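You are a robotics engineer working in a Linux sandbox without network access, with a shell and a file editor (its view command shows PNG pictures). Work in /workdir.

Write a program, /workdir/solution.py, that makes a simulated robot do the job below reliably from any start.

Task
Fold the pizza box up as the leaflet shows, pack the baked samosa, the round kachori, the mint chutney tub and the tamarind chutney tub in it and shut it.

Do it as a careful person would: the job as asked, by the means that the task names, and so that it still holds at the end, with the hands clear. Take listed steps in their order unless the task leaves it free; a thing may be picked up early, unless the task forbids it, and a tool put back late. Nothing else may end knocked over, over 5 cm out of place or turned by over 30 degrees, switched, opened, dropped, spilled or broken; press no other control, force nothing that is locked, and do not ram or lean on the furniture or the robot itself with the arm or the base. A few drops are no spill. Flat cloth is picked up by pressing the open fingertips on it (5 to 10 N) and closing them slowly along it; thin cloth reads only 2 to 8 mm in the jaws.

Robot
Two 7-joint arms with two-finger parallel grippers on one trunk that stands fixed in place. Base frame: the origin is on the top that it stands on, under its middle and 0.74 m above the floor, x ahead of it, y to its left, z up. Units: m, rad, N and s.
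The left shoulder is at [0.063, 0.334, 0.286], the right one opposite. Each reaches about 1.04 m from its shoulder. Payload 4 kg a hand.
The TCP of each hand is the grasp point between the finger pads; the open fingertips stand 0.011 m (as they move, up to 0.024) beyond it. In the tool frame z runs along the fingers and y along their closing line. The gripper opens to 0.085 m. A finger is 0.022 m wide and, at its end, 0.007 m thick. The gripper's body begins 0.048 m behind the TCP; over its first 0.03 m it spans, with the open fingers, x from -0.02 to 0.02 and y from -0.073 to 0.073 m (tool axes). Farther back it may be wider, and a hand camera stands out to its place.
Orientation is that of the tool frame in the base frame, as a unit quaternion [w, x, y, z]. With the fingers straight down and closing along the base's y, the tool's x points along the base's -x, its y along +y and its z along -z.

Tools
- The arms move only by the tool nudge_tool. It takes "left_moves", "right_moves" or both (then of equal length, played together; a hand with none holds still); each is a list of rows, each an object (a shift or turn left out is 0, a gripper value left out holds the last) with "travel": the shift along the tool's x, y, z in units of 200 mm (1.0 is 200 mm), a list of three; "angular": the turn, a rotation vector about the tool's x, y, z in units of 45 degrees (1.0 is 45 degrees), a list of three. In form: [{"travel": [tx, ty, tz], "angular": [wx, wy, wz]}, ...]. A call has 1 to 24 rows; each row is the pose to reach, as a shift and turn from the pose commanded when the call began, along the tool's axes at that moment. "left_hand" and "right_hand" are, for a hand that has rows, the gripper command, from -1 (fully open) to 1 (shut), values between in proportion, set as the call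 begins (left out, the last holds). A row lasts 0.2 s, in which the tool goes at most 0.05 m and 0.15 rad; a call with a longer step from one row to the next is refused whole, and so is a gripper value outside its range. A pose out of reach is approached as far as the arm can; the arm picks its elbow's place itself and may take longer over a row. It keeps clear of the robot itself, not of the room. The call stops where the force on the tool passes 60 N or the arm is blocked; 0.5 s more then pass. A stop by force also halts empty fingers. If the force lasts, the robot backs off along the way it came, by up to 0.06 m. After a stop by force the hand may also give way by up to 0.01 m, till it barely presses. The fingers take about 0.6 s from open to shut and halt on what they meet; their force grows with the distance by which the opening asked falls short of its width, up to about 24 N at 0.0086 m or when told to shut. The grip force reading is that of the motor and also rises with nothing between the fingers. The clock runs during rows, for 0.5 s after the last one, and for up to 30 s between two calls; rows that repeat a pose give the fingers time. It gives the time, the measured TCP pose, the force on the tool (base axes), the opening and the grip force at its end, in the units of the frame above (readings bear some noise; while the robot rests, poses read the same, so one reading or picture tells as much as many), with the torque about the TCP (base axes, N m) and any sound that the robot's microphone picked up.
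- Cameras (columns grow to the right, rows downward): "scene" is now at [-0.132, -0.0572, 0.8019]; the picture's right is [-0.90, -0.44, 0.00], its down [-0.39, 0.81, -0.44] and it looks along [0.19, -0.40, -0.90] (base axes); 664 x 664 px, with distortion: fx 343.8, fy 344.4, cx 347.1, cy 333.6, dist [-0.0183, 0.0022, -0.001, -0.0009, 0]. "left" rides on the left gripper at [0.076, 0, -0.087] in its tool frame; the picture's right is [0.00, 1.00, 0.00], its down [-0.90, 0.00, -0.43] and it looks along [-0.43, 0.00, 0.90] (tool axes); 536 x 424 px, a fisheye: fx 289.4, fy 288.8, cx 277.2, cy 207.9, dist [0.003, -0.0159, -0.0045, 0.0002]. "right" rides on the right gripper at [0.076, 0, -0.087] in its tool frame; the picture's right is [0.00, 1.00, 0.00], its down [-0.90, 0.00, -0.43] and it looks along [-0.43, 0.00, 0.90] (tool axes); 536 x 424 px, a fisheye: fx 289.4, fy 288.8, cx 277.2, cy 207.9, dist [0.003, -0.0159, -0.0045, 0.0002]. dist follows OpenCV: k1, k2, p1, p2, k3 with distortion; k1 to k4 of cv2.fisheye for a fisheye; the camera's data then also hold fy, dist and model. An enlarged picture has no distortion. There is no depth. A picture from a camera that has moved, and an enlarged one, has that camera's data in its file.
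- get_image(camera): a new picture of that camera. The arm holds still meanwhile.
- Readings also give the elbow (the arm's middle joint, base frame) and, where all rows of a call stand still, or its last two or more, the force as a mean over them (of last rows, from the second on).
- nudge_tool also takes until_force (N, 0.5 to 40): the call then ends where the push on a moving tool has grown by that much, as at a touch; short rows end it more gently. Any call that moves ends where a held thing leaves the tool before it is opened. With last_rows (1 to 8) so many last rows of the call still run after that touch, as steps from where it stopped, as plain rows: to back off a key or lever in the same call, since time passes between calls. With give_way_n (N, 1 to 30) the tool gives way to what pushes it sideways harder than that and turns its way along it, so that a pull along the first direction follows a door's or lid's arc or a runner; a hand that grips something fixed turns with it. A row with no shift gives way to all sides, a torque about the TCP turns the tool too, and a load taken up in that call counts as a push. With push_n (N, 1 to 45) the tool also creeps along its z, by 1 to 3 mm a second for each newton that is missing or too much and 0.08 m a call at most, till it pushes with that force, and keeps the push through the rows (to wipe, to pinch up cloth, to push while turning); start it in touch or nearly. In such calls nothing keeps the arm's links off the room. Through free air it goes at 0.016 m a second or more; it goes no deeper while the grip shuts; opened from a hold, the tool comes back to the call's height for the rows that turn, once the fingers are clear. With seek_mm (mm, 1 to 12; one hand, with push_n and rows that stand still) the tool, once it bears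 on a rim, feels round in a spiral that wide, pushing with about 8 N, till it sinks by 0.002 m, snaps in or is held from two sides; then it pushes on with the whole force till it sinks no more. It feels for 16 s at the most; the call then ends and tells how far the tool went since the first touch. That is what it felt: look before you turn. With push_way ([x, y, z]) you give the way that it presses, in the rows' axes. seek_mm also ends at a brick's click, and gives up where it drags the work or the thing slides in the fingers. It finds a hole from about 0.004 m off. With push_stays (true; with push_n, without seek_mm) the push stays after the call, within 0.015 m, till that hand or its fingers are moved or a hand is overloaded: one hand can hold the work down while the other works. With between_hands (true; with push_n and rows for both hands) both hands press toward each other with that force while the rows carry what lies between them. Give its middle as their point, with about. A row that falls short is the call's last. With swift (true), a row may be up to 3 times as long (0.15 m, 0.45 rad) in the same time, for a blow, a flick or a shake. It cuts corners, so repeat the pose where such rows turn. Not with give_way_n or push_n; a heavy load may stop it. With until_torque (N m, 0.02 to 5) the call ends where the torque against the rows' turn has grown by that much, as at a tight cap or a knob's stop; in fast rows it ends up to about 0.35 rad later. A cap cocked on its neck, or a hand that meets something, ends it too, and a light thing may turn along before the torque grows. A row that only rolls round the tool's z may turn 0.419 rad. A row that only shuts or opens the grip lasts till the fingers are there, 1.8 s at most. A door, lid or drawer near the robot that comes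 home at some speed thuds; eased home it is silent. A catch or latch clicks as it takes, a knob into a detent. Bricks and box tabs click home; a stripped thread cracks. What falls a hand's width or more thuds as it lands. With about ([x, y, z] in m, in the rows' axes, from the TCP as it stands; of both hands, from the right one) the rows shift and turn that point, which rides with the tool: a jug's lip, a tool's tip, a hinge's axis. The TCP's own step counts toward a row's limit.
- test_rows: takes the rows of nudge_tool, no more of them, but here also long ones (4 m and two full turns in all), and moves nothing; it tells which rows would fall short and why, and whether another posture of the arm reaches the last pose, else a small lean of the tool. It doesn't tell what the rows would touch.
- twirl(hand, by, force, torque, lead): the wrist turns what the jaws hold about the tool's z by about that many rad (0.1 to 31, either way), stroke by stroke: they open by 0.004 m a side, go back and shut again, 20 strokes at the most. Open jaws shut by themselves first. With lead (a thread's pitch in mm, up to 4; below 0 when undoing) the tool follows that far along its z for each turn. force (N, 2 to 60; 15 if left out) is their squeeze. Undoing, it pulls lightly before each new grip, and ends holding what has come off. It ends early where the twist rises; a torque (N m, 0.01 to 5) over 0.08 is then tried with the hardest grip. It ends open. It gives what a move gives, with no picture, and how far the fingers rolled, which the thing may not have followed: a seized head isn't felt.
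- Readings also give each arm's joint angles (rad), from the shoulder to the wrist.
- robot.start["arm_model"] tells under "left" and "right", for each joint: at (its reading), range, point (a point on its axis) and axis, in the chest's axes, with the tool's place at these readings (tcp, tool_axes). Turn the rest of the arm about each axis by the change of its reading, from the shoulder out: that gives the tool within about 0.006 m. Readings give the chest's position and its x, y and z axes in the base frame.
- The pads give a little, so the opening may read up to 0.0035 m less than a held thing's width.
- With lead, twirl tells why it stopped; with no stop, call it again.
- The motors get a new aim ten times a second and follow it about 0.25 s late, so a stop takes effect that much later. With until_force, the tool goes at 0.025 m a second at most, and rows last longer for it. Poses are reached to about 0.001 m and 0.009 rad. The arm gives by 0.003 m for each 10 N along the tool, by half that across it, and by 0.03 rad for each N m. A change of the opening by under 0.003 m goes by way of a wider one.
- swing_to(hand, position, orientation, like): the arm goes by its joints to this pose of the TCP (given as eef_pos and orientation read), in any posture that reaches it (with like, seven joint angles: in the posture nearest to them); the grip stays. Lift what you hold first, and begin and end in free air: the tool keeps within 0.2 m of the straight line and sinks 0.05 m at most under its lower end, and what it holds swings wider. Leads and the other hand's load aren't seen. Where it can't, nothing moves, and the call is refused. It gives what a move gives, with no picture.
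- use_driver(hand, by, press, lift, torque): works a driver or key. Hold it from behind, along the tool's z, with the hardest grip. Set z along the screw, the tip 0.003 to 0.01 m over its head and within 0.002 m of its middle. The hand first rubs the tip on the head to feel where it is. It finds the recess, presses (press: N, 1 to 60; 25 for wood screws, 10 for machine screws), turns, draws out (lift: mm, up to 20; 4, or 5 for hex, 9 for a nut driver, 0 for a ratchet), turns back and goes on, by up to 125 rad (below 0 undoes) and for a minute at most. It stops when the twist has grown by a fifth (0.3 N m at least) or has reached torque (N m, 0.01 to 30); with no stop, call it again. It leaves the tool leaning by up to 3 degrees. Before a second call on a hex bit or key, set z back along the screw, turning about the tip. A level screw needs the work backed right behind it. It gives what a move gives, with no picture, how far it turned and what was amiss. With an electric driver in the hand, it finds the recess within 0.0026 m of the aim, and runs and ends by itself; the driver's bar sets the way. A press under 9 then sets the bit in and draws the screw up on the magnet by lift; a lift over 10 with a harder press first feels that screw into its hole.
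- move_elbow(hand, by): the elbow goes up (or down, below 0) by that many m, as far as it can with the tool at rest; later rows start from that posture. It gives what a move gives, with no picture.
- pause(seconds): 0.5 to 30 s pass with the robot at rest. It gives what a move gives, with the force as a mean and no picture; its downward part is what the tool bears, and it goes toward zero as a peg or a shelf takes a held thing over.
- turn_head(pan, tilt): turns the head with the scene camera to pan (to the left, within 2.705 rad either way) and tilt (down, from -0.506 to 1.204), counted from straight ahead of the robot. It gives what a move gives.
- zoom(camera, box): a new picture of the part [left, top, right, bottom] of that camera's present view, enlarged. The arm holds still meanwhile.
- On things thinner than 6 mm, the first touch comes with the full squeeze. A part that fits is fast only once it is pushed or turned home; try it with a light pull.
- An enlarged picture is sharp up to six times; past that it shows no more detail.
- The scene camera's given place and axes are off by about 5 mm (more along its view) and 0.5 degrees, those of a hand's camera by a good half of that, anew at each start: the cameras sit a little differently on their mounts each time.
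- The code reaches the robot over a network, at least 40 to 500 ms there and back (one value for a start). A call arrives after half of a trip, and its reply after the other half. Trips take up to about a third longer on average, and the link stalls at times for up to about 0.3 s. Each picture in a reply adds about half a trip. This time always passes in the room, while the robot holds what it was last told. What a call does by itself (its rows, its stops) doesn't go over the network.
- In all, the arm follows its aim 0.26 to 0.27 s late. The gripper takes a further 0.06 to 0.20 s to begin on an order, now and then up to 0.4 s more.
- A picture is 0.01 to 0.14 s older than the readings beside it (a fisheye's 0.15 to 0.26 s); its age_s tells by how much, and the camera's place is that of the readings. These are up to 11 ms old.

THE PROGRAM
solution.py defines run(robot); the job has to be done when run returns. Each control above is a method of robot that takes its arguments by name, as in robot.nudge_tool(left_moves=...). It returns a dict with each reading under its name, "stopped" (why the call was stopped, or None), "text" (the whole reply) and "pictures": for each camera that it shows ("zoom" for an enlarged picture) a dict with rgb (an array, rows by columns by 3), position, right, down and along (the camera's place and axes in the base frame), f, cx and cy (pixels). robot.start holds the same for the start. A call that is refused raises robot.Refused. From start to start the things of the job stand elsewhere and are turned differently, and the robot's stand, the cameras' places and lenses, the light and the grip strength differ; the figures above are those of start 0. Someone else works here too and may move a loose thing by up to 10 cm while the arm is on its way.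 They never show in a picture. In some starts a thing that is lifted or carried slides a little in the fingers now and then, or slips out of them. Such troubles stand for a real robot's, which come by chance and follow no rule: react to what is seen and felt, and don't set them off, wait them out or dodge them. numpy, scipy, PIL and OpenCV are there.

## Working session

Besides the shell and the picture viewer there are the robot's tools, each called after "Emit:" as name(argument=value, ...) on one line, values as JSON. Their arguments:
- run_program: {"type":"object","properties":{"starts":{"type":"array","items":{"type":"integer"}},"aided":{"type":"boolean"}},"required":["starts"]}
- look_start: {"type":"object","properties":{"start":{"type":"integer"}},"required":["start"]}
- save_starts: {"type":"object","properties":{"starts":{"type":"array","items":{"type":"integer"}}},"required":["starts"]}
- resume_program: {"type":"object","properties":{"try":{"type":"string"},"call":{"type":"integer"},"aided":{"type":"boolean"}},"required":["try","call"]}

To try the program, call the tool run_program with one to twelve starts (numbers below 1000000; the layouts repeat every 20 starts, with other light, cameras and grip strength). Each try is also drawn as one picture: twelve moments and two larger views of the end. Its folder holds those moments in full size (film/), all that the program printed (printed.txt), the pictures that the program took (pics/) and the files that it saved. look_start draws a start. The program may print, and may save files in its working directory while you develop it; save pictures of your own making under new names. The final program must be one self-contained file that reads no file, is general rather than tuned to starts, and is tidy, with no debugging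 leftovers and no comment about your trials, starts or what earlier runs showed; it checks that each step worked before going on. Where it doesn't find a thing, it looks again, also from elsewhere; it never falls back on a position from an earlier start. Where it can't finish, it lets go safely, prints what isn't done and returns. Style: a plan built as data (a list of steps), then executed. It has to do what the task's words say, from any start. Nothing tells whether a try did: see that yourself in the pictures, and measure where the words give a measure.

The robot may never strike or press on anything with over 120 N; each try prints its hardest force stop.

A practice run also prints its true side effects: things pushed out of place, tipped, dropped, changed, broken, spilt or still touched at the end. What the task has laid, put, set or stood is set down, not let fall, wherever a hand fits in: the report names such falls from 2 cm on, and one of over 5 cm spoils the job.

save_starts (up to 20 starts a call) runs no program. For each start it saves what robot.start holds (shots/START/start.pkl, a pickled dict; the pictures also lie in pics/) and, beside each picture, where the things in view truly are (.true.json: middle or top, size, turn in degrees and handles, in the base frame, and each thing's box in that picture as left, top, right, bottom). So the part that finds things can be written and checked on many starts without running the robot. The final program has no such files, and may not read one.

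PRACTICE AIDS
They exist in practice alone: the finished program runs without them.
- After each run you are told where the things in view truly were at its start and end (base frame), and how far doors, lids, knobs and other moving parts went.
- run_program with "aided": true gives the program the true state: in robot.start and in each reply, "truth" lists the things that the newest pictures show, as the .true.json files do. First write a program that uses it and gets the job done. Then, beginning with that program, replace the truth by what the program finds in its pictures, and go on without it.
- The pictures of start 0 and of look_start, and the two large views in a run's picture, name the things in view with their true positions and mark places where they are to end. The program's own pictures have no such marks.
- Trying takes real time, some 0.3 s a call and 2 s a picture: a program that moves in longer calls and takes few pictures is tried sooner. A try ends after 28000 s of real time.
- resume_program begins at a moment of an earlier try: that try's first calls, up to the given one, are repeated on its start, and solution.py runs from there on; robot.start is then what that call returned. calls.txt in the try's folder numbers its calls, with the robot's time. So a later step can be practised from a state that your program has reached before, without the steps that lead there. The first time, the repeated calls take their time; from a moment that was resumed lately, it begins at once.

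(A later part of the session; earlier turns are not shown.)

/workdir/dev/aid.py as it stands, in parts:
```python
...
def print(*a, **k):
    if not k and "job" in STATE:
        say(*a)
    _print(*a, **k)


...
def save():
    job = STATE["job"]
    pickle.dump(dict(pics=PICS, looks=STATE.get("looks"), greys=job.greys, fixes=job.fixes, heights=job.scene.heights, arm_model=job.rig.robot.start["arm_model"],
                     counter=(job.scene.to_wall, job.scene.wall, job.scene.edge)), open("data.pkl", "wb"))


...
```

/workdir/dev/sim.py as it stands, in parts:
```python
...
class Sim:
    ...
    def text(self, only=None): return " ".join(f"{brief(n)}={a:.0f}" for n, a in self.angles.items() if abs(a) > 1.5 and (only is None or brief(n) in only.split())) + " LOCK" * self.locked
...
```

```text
truly, at the end (base frame, m): pizza box middle [0.348, -0.286, 0.002], turned 161.0 degrees; pizza box inside top [0.348, -0.288, 0.003], turned 161.0 degrees; pizza box wall top middle [0.378, -0.197, 0.053], turned to 86.7 degrees (shut 90.0, open 0.0); pizza box lid middle [0.346, -0.293, 0.049], turned to 94.2 degrees (shut 90.0, open 0.0); pizza box inner wall middle [0.377, -0.201, 0.028], turned to 92.5 degrees (shut 90.0, open 0.0); pizza box front wall middle [0.379, -0.194, 0.027], turned to 89.4 degrees (shut 90.0, open 0.0); pizza box lid flap middle [0.375, -0.205, 0.025], turned to 85.6 degrees (shut 90.0, open 0.0); pizza box right lid wing middle [0.268, -0.264, 0.029], turned to 101.0 degrees (shut 90.0, open 0.0); pizza box left lid wing middle [0.426, -0.317, 0.029], turned to 100.1 degrees (shut 90.0, open 0.0); pizza box back wall middle [0.317, -0.379, 0.027], turned to 87.9 degrees (shut 90.0, open 0.0); pizza box right side middle [0.262, -0.257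, 0.027], turned to 90.1 degrees (shut 90.0, open 0.0); pizza box left side middle [0.435, -0.315, 0.027], turned to 89.7 degrees (shut 90.0, open 0.0); rose kulfi cone middle [0.19, 0.04, 0.056], turned 90.0 degrees; mango kulfi cone middle [0.19, 0.105, 0.056], turned 90.0 degrees; pink cone lid middle [0.295, 0.125, 0.01], turned 90.0 degrees
truly, parts that move: pizza box left side turns from 90 (shut) to 0 (open) degrees: 0 at the start, 0 to 155.6 on the way, 89.7 at the end; pizza box left back ear turns from 90 (shut) to 0 (open) degrees: 0 at the start, -61.7 to 159.6 on the way, 91.8 at the end; pizza box left front ear turns from 90 (shut) to 0 (open) degrees: -0 at the start, -55.7 to 160.2 on the way, 89.6 at the end; pizza box back wall turns from 90 (shut) to 0 (open) degrees: -0 at the start, -0.3 to 90.6 on the way, 87.9 at the end; pizza box left lid wing turns from 90 (shut) to 0 (open) degrees: 0 at the start, 0 to 172 on the way, 100.1 at the end; pizza box front wall turns from 90 (shut) to 0 (open) degrees: -0 at the start, -0 to 90.5 on the way, 89.4 at the end; pizza box wall top turns from 90 (shut) to 0 (open) degrees: -0 at the start, -0 to 98.3 on the way, 86.7 at the end; pizza box lid turns from 90 (shut) to 0 (open) degrees: -0 at the start, -0.2 to 94.2 on the way, 94.2 at the end
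Setback: the hands have no room to fold the left wing
The box is folded, packed and shut.

start 219: the program ran to its end; ended at 1047 s after 543 calls; force stops 1, the hardest at 60 N; side effects: none; picture: runs/051_start219/film.png
truly, at the start (base frame, m): pizza box middle [0.203, -0.198, 0.002], turned 46.0 degrees; baked samosa middle [0.21, -0.497, 0.013], turned 14.0 degrees; pizza box inside top [0.202, -0.197, 0.003], turned 46.0 degrees; round kachori middle [0.309, -0.455, 0.014], turned -147.0 degrees; mint chutney tub middle [0.316, -0.562, 0.016], turned 111.0 degrees; tamarind chutney tub middle [0.383, -0.488, 0.016], turned 54.0 degrees; box leaflet middle [0.412, -0.037, 0.133], turned -43.0 degrees; rose kulfi cone middle [0.53, -0.587, 0.056], turned -45.0 degrees; mango kulfi cone middle [0.576, -0.633, 0.056], turned -45.0 degrees; pizza box right side middle [0.285, -0.115, 0.002], turned to 0.0 degrees (shut 90.0, open 0.0); pizza box right back ear middle [0.198, -0.03, 0.002], turned to 0.0 degrees (shut 90.0, open 0.0); pizza box right front ear middle [0.373, -0.201, 0.002], turned to -0.0 degrees (shut 90.0, open 0.0); chocolate kulfi cone middle [0.622, -0.679, 0.056], turned -45.0 degrees; pink cone lid middle [0.516, -0.721, 0.01], turned -45.0 degrees; cone holder middle [0.622, -0.679, 0.026], turned -45.0 degrees; pistachio kulfi cone middle [0.668, -0.725, 0.056], turned -45.0 degrees
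truly, at the end (base frame, m): pizza box middle [0.196, -0.234, 0.002], turned -132.0 degrees; pizza box inside top [0.197, -0.235, 0.003], turned -132.0 degrees; pizza box lid middle [0.201, -0.238, 0.049], turned to 93.9 degrees (shut 90.0, open 0.0); pizza box wall top middle [0.126, -0.171, 0.053], turned to 85.8 degrees (shut 90.0, open 0.0); pizza box back wall middle [0.268, -0.299, 0.027], turned to 88.2 degrees (shut 90.0, open 0.0); pizza box left side middle [0.256, -0.166, 0.027], turned to 90.4 degrees (shut 90.0, open 0.0); pizza box right lid wing middle [0.143, -0.299, 0.029], turned to 99.7 degrees (shut 90.0, open 0.0); pizza box right side middle [0.135, -0.302, 0.027], turned to 89.8 degrees (shut 90.0, open 0.0); pizza box inner wall middle [0.129, -0.174, 0.028], turned to 93.4 degrees (shut 90.0, open 0.0); pizza box lid flap middle [0.132, -0.177, 0.025], turned to 86.0 degrees (shut 90.0, open 0.0); pizza box front wall middle [0.123, -0.169, 0.027], turned to 89.5 degrees (shut 90.0, open 0.0); box leaflet middle [0.412, -0.037, 0.133], turned -43.0 degrees; rose kulfi cone middle [0.53, -0.587, 0.056], turned -45.0 degrees
truly, parts that move: pizza box right side turns from 90 (shut) to 0 (open) degrees: 0 at the start, 0 to 155.8 on the way, 89.8 at the end; pizza box right back ear turns from 90 (shut) to 0 (open) degrees: 0 at the start, -62.1 to 161 on the way, 94.6 at the end; pizza box right front ear turns from 90 (shut) to 0 (open) degrees: -0 at the start, -55.5 to 160.3 on the way, 89.6 at the end; pizza box right lid wing turns from 90 (shut) to 0 (open) degrees: 0 at the start, 0 to 172 on the way, 99.7 at the end; pizza box inner wall turns from 90 (shut) to 0 (open) degrees: 0 at the start, 0 to 108.7 on the way, 93.4 at the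 end; pizza box wall top turns from 90 (shut) to 0 (open) degrees: -0 at the start, -0 to 98.1 on the way, 85.8 at the end; pizza box front wall turns from 90 (shut) to 0 (open) degrees: -0 at the start, -0 to 90.7 on the way, 89.5 at the end; pizza box left front ear turns from 90 (shut) to 0 (open) degrees: -0 at the start, -72.3 to 157.6 on the way, 89.6 at the end
Setback: the right hand did not arrive: stopped in row 5 (left hand): the force on the tool passed its limit at 60 N (the readings are from after the stop); the commanded pose is now the measured one
Setback: the left side did not stay folded
The box is folded, packed and shut.
```

```bash
cd /workdir; cmp solution.py runs/051_start201/solution.py && echo same; ls runs/051_start201/film; python3 - <<'EOF'
from PIL import Image
import glob
print(Image.open('runs/051_start201/film.png').size)
for f in sorted(glob.glob('runs/051_start201/film/*')): print(f, Image.open(f).size)
EOF
```

```text
same
00_0s.png
01_22s.png
02_50s.png
03_98s.png
04_141s.png
05_208s.png
06_261s.png
07_366s.png
08_509s.png
09_628s.png
10_735s.png
11_855s.png
(1280, 1000)
runs/051_start201/film/00_0s.png (640, 400)
runs/051_start201/film/01_22s.png (640, 400)
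runs/051_start201/film/02_50s.png (640, 400)
runs/051_start201/film/03_98s.png (640, 400)
runs/051_start201/film/04_141s.png (640, 400)
runs/051_start201/film/05_208s.png (640, 400)
runs/051_start201/film/06_261s.png (640, 400)
runs/051_start201/film/07_366s.png (640, 400)
runs/051_start201/film/08_509s.png (640, 400)
runs/051_start201/film/09_628s.png (640, 400)
runs/051_start201/film/10_735s.png (640, 400)
runs/051_start201/film/11_855s.png (640, 400)
```

View /workdir/runs/051_start205/film.png

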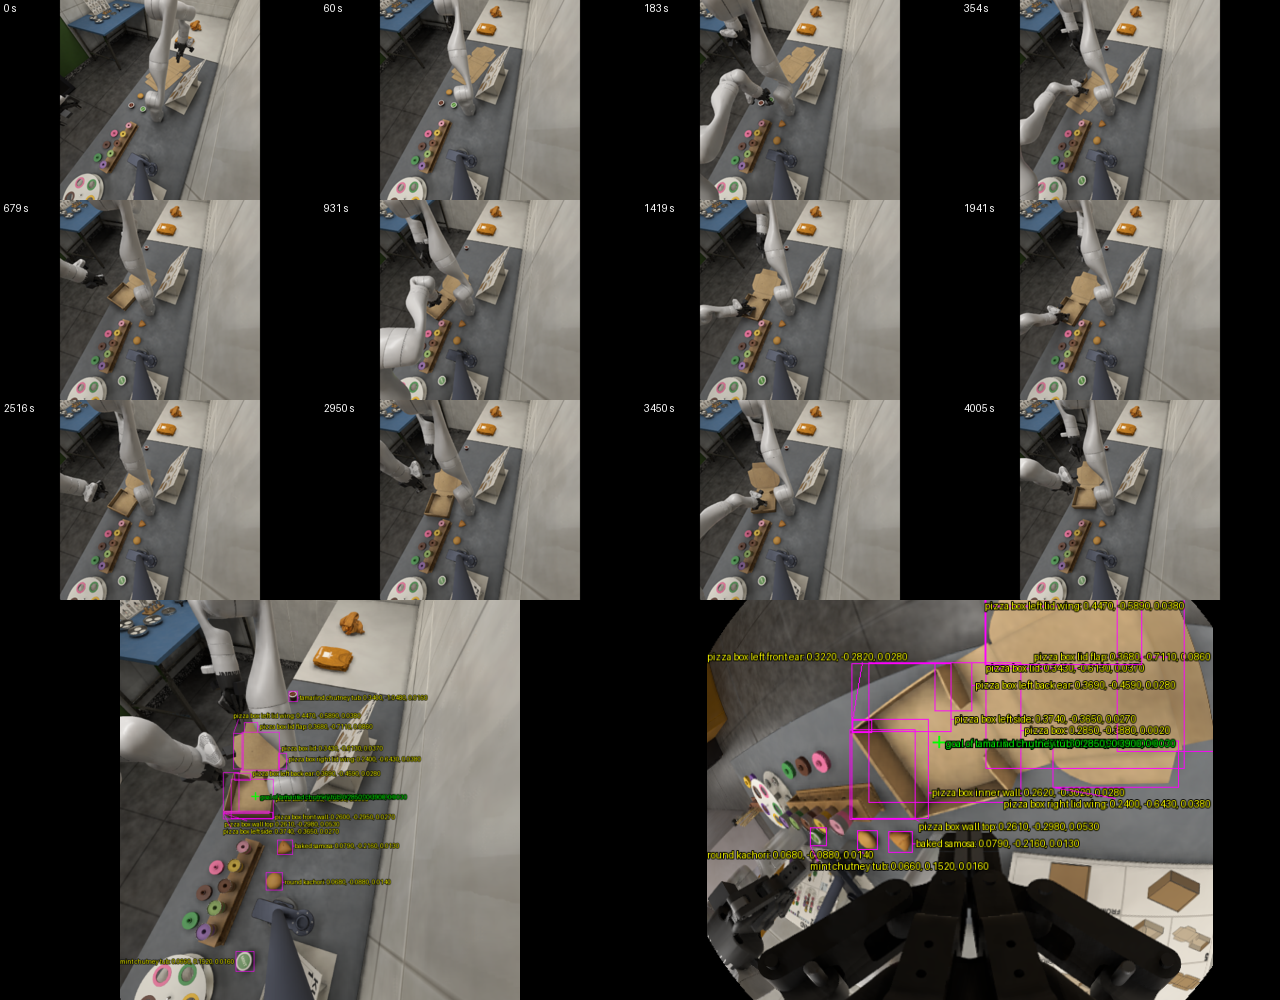

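```bash
cd /workdir; python3 - <<'EOF'
from PIL import Image, ImageDraw
import glob,re
starts=[201,202,203,204,210,215,216,217,219]
S=Image.new('RGB',(3*640,3*400))
P=Image.new('RGB',(6*300,9*237))
for k,s in enumerate(starts):
    im=Image.open(sorted(glob.glob(f'runs/051_start{s}/film/*'))[-1]).convert('RGB'); ImageDraw.Draw(im).text((5,5),str(s),fill='yellow')
    S.paste(im,(k%3*640,k//3*400))
    pics=sorted(glob.glob(f'runs/051_start{s}/pics/*.png'),key=lambda f:(int(re.search(r'/(\d+)_',f[f.rfind('/'):]).group(1)),f))[-6:]
    for j,f in enumerate(pics):
        im=Image.open(f).convert('RGB').resize((300,237)); ImageDraw.Draw(im).text((5,5),f"{s} {f.split('/')[-1]}",fill='yellow'); P.paste(im,(j*300,k*237))
S.save('my/ends.png'); P.save('my/packed.png')
EOF
```

```text
(no output)
```

View /workdir/my/packed.png

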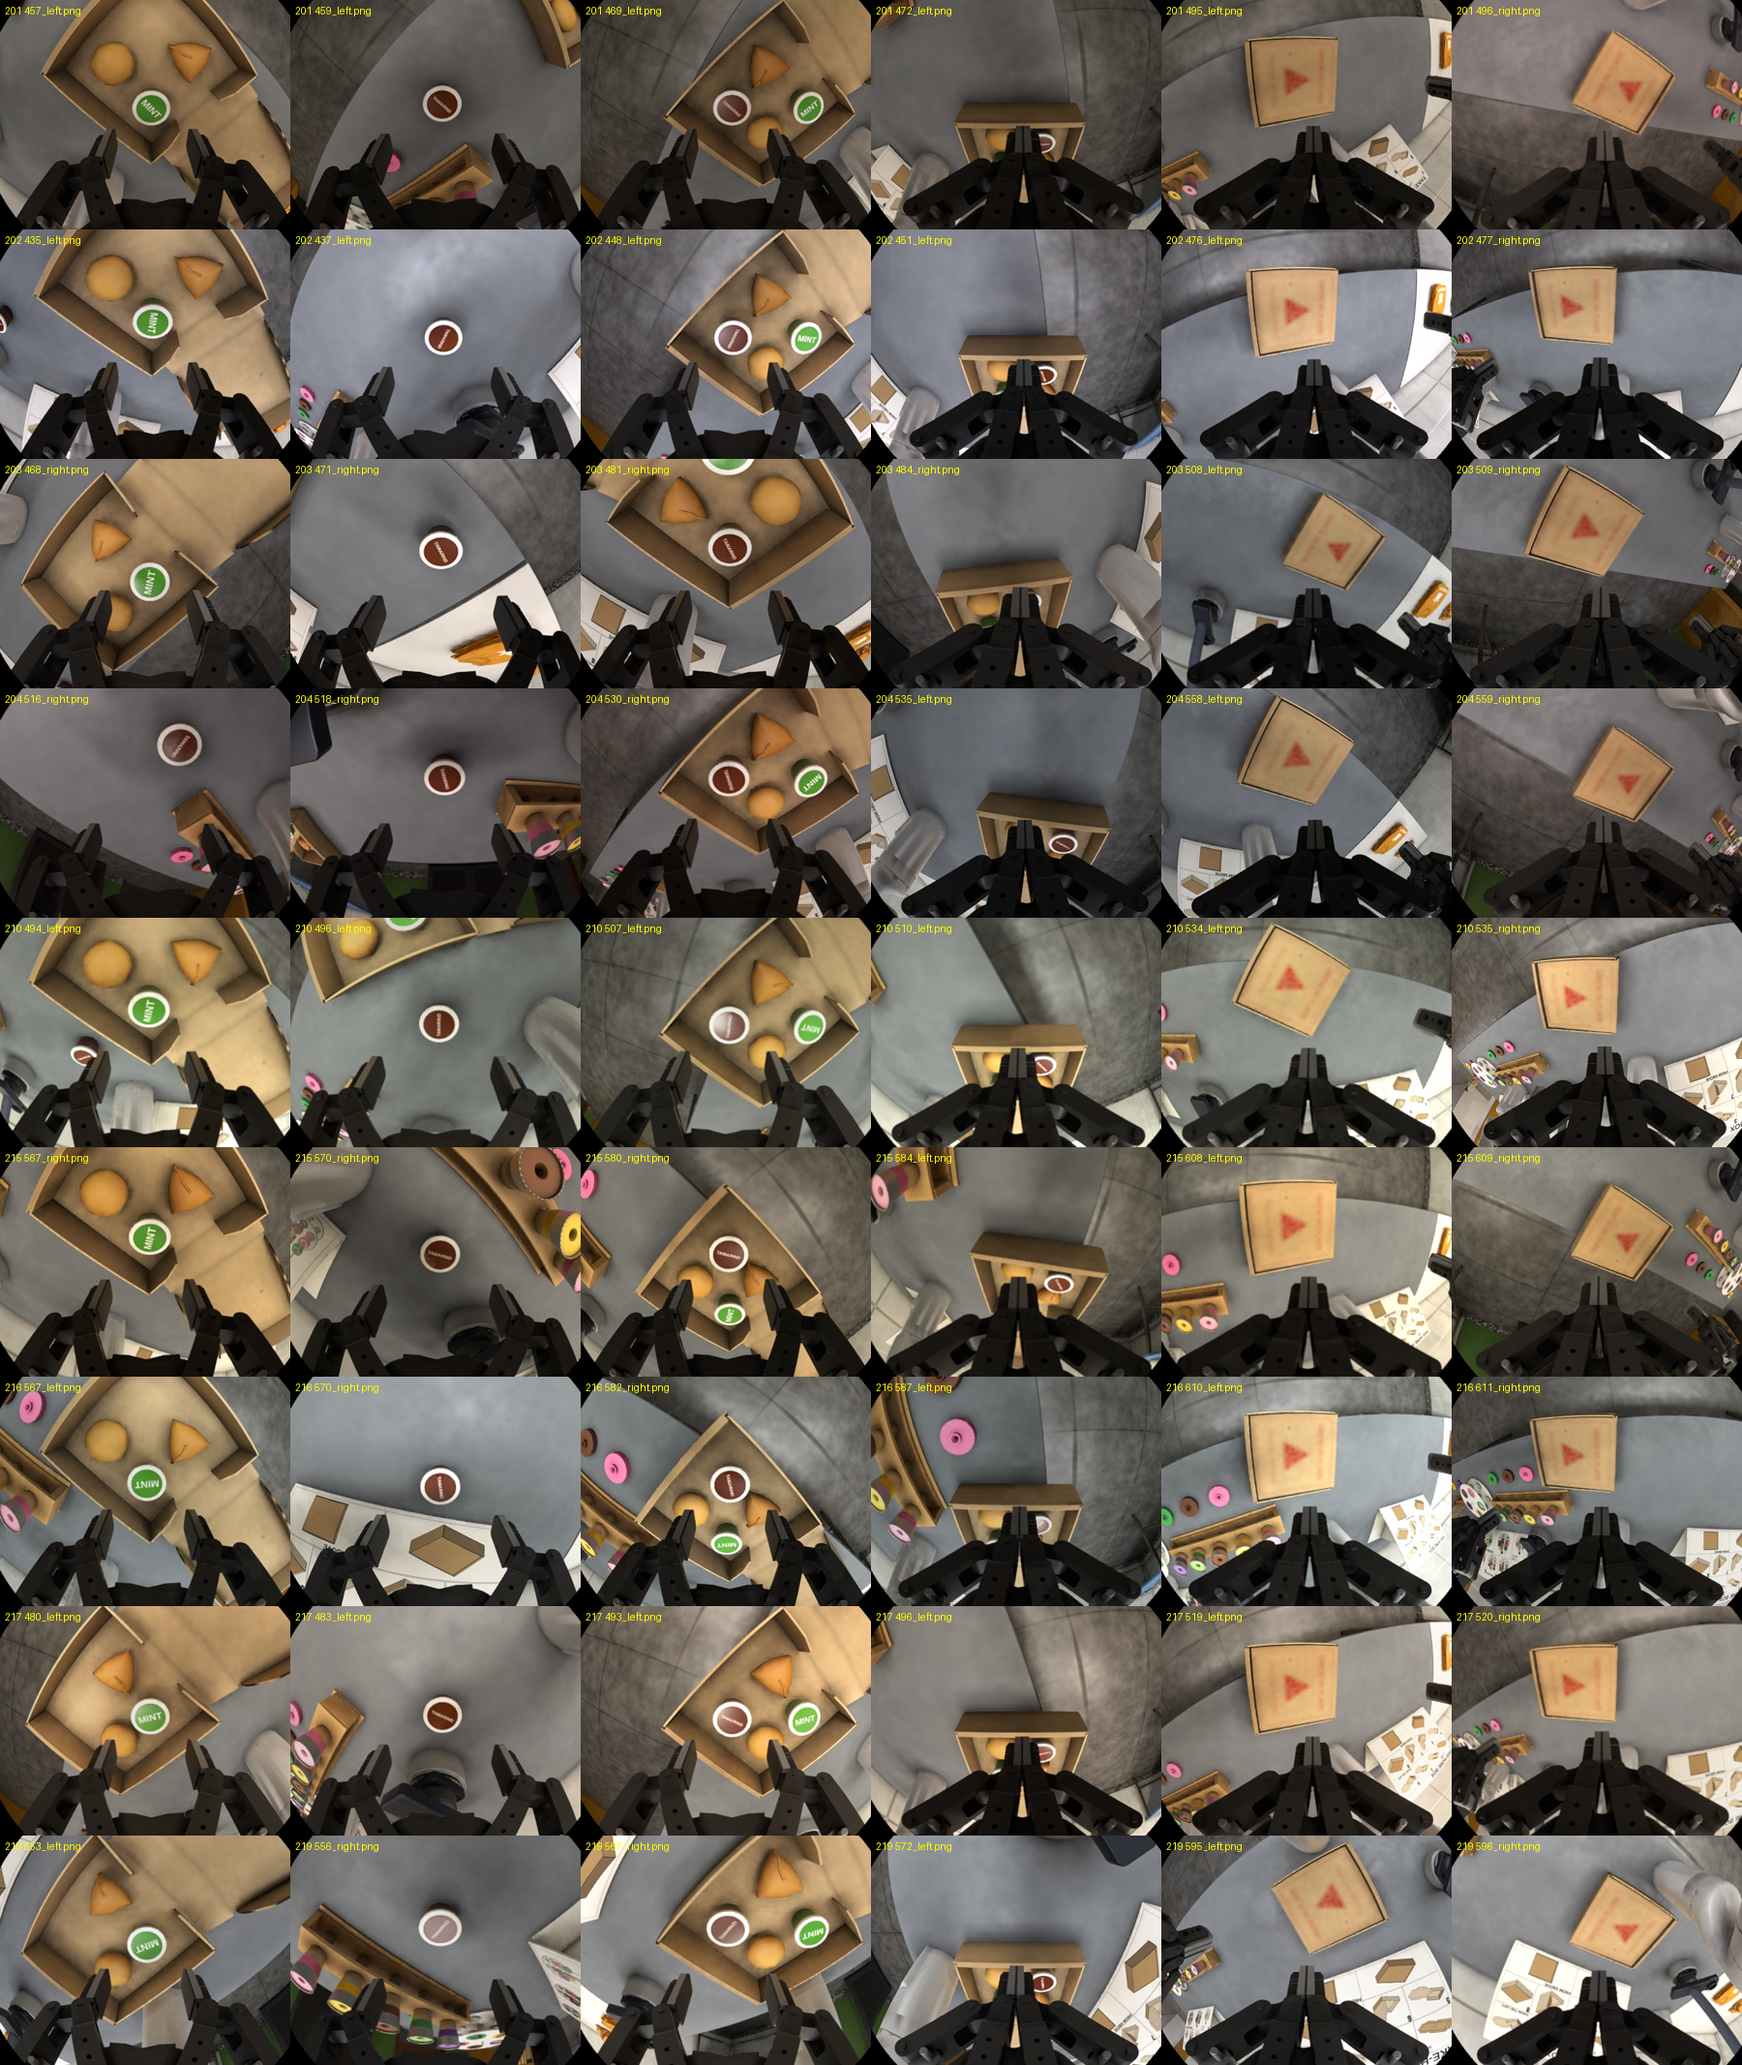

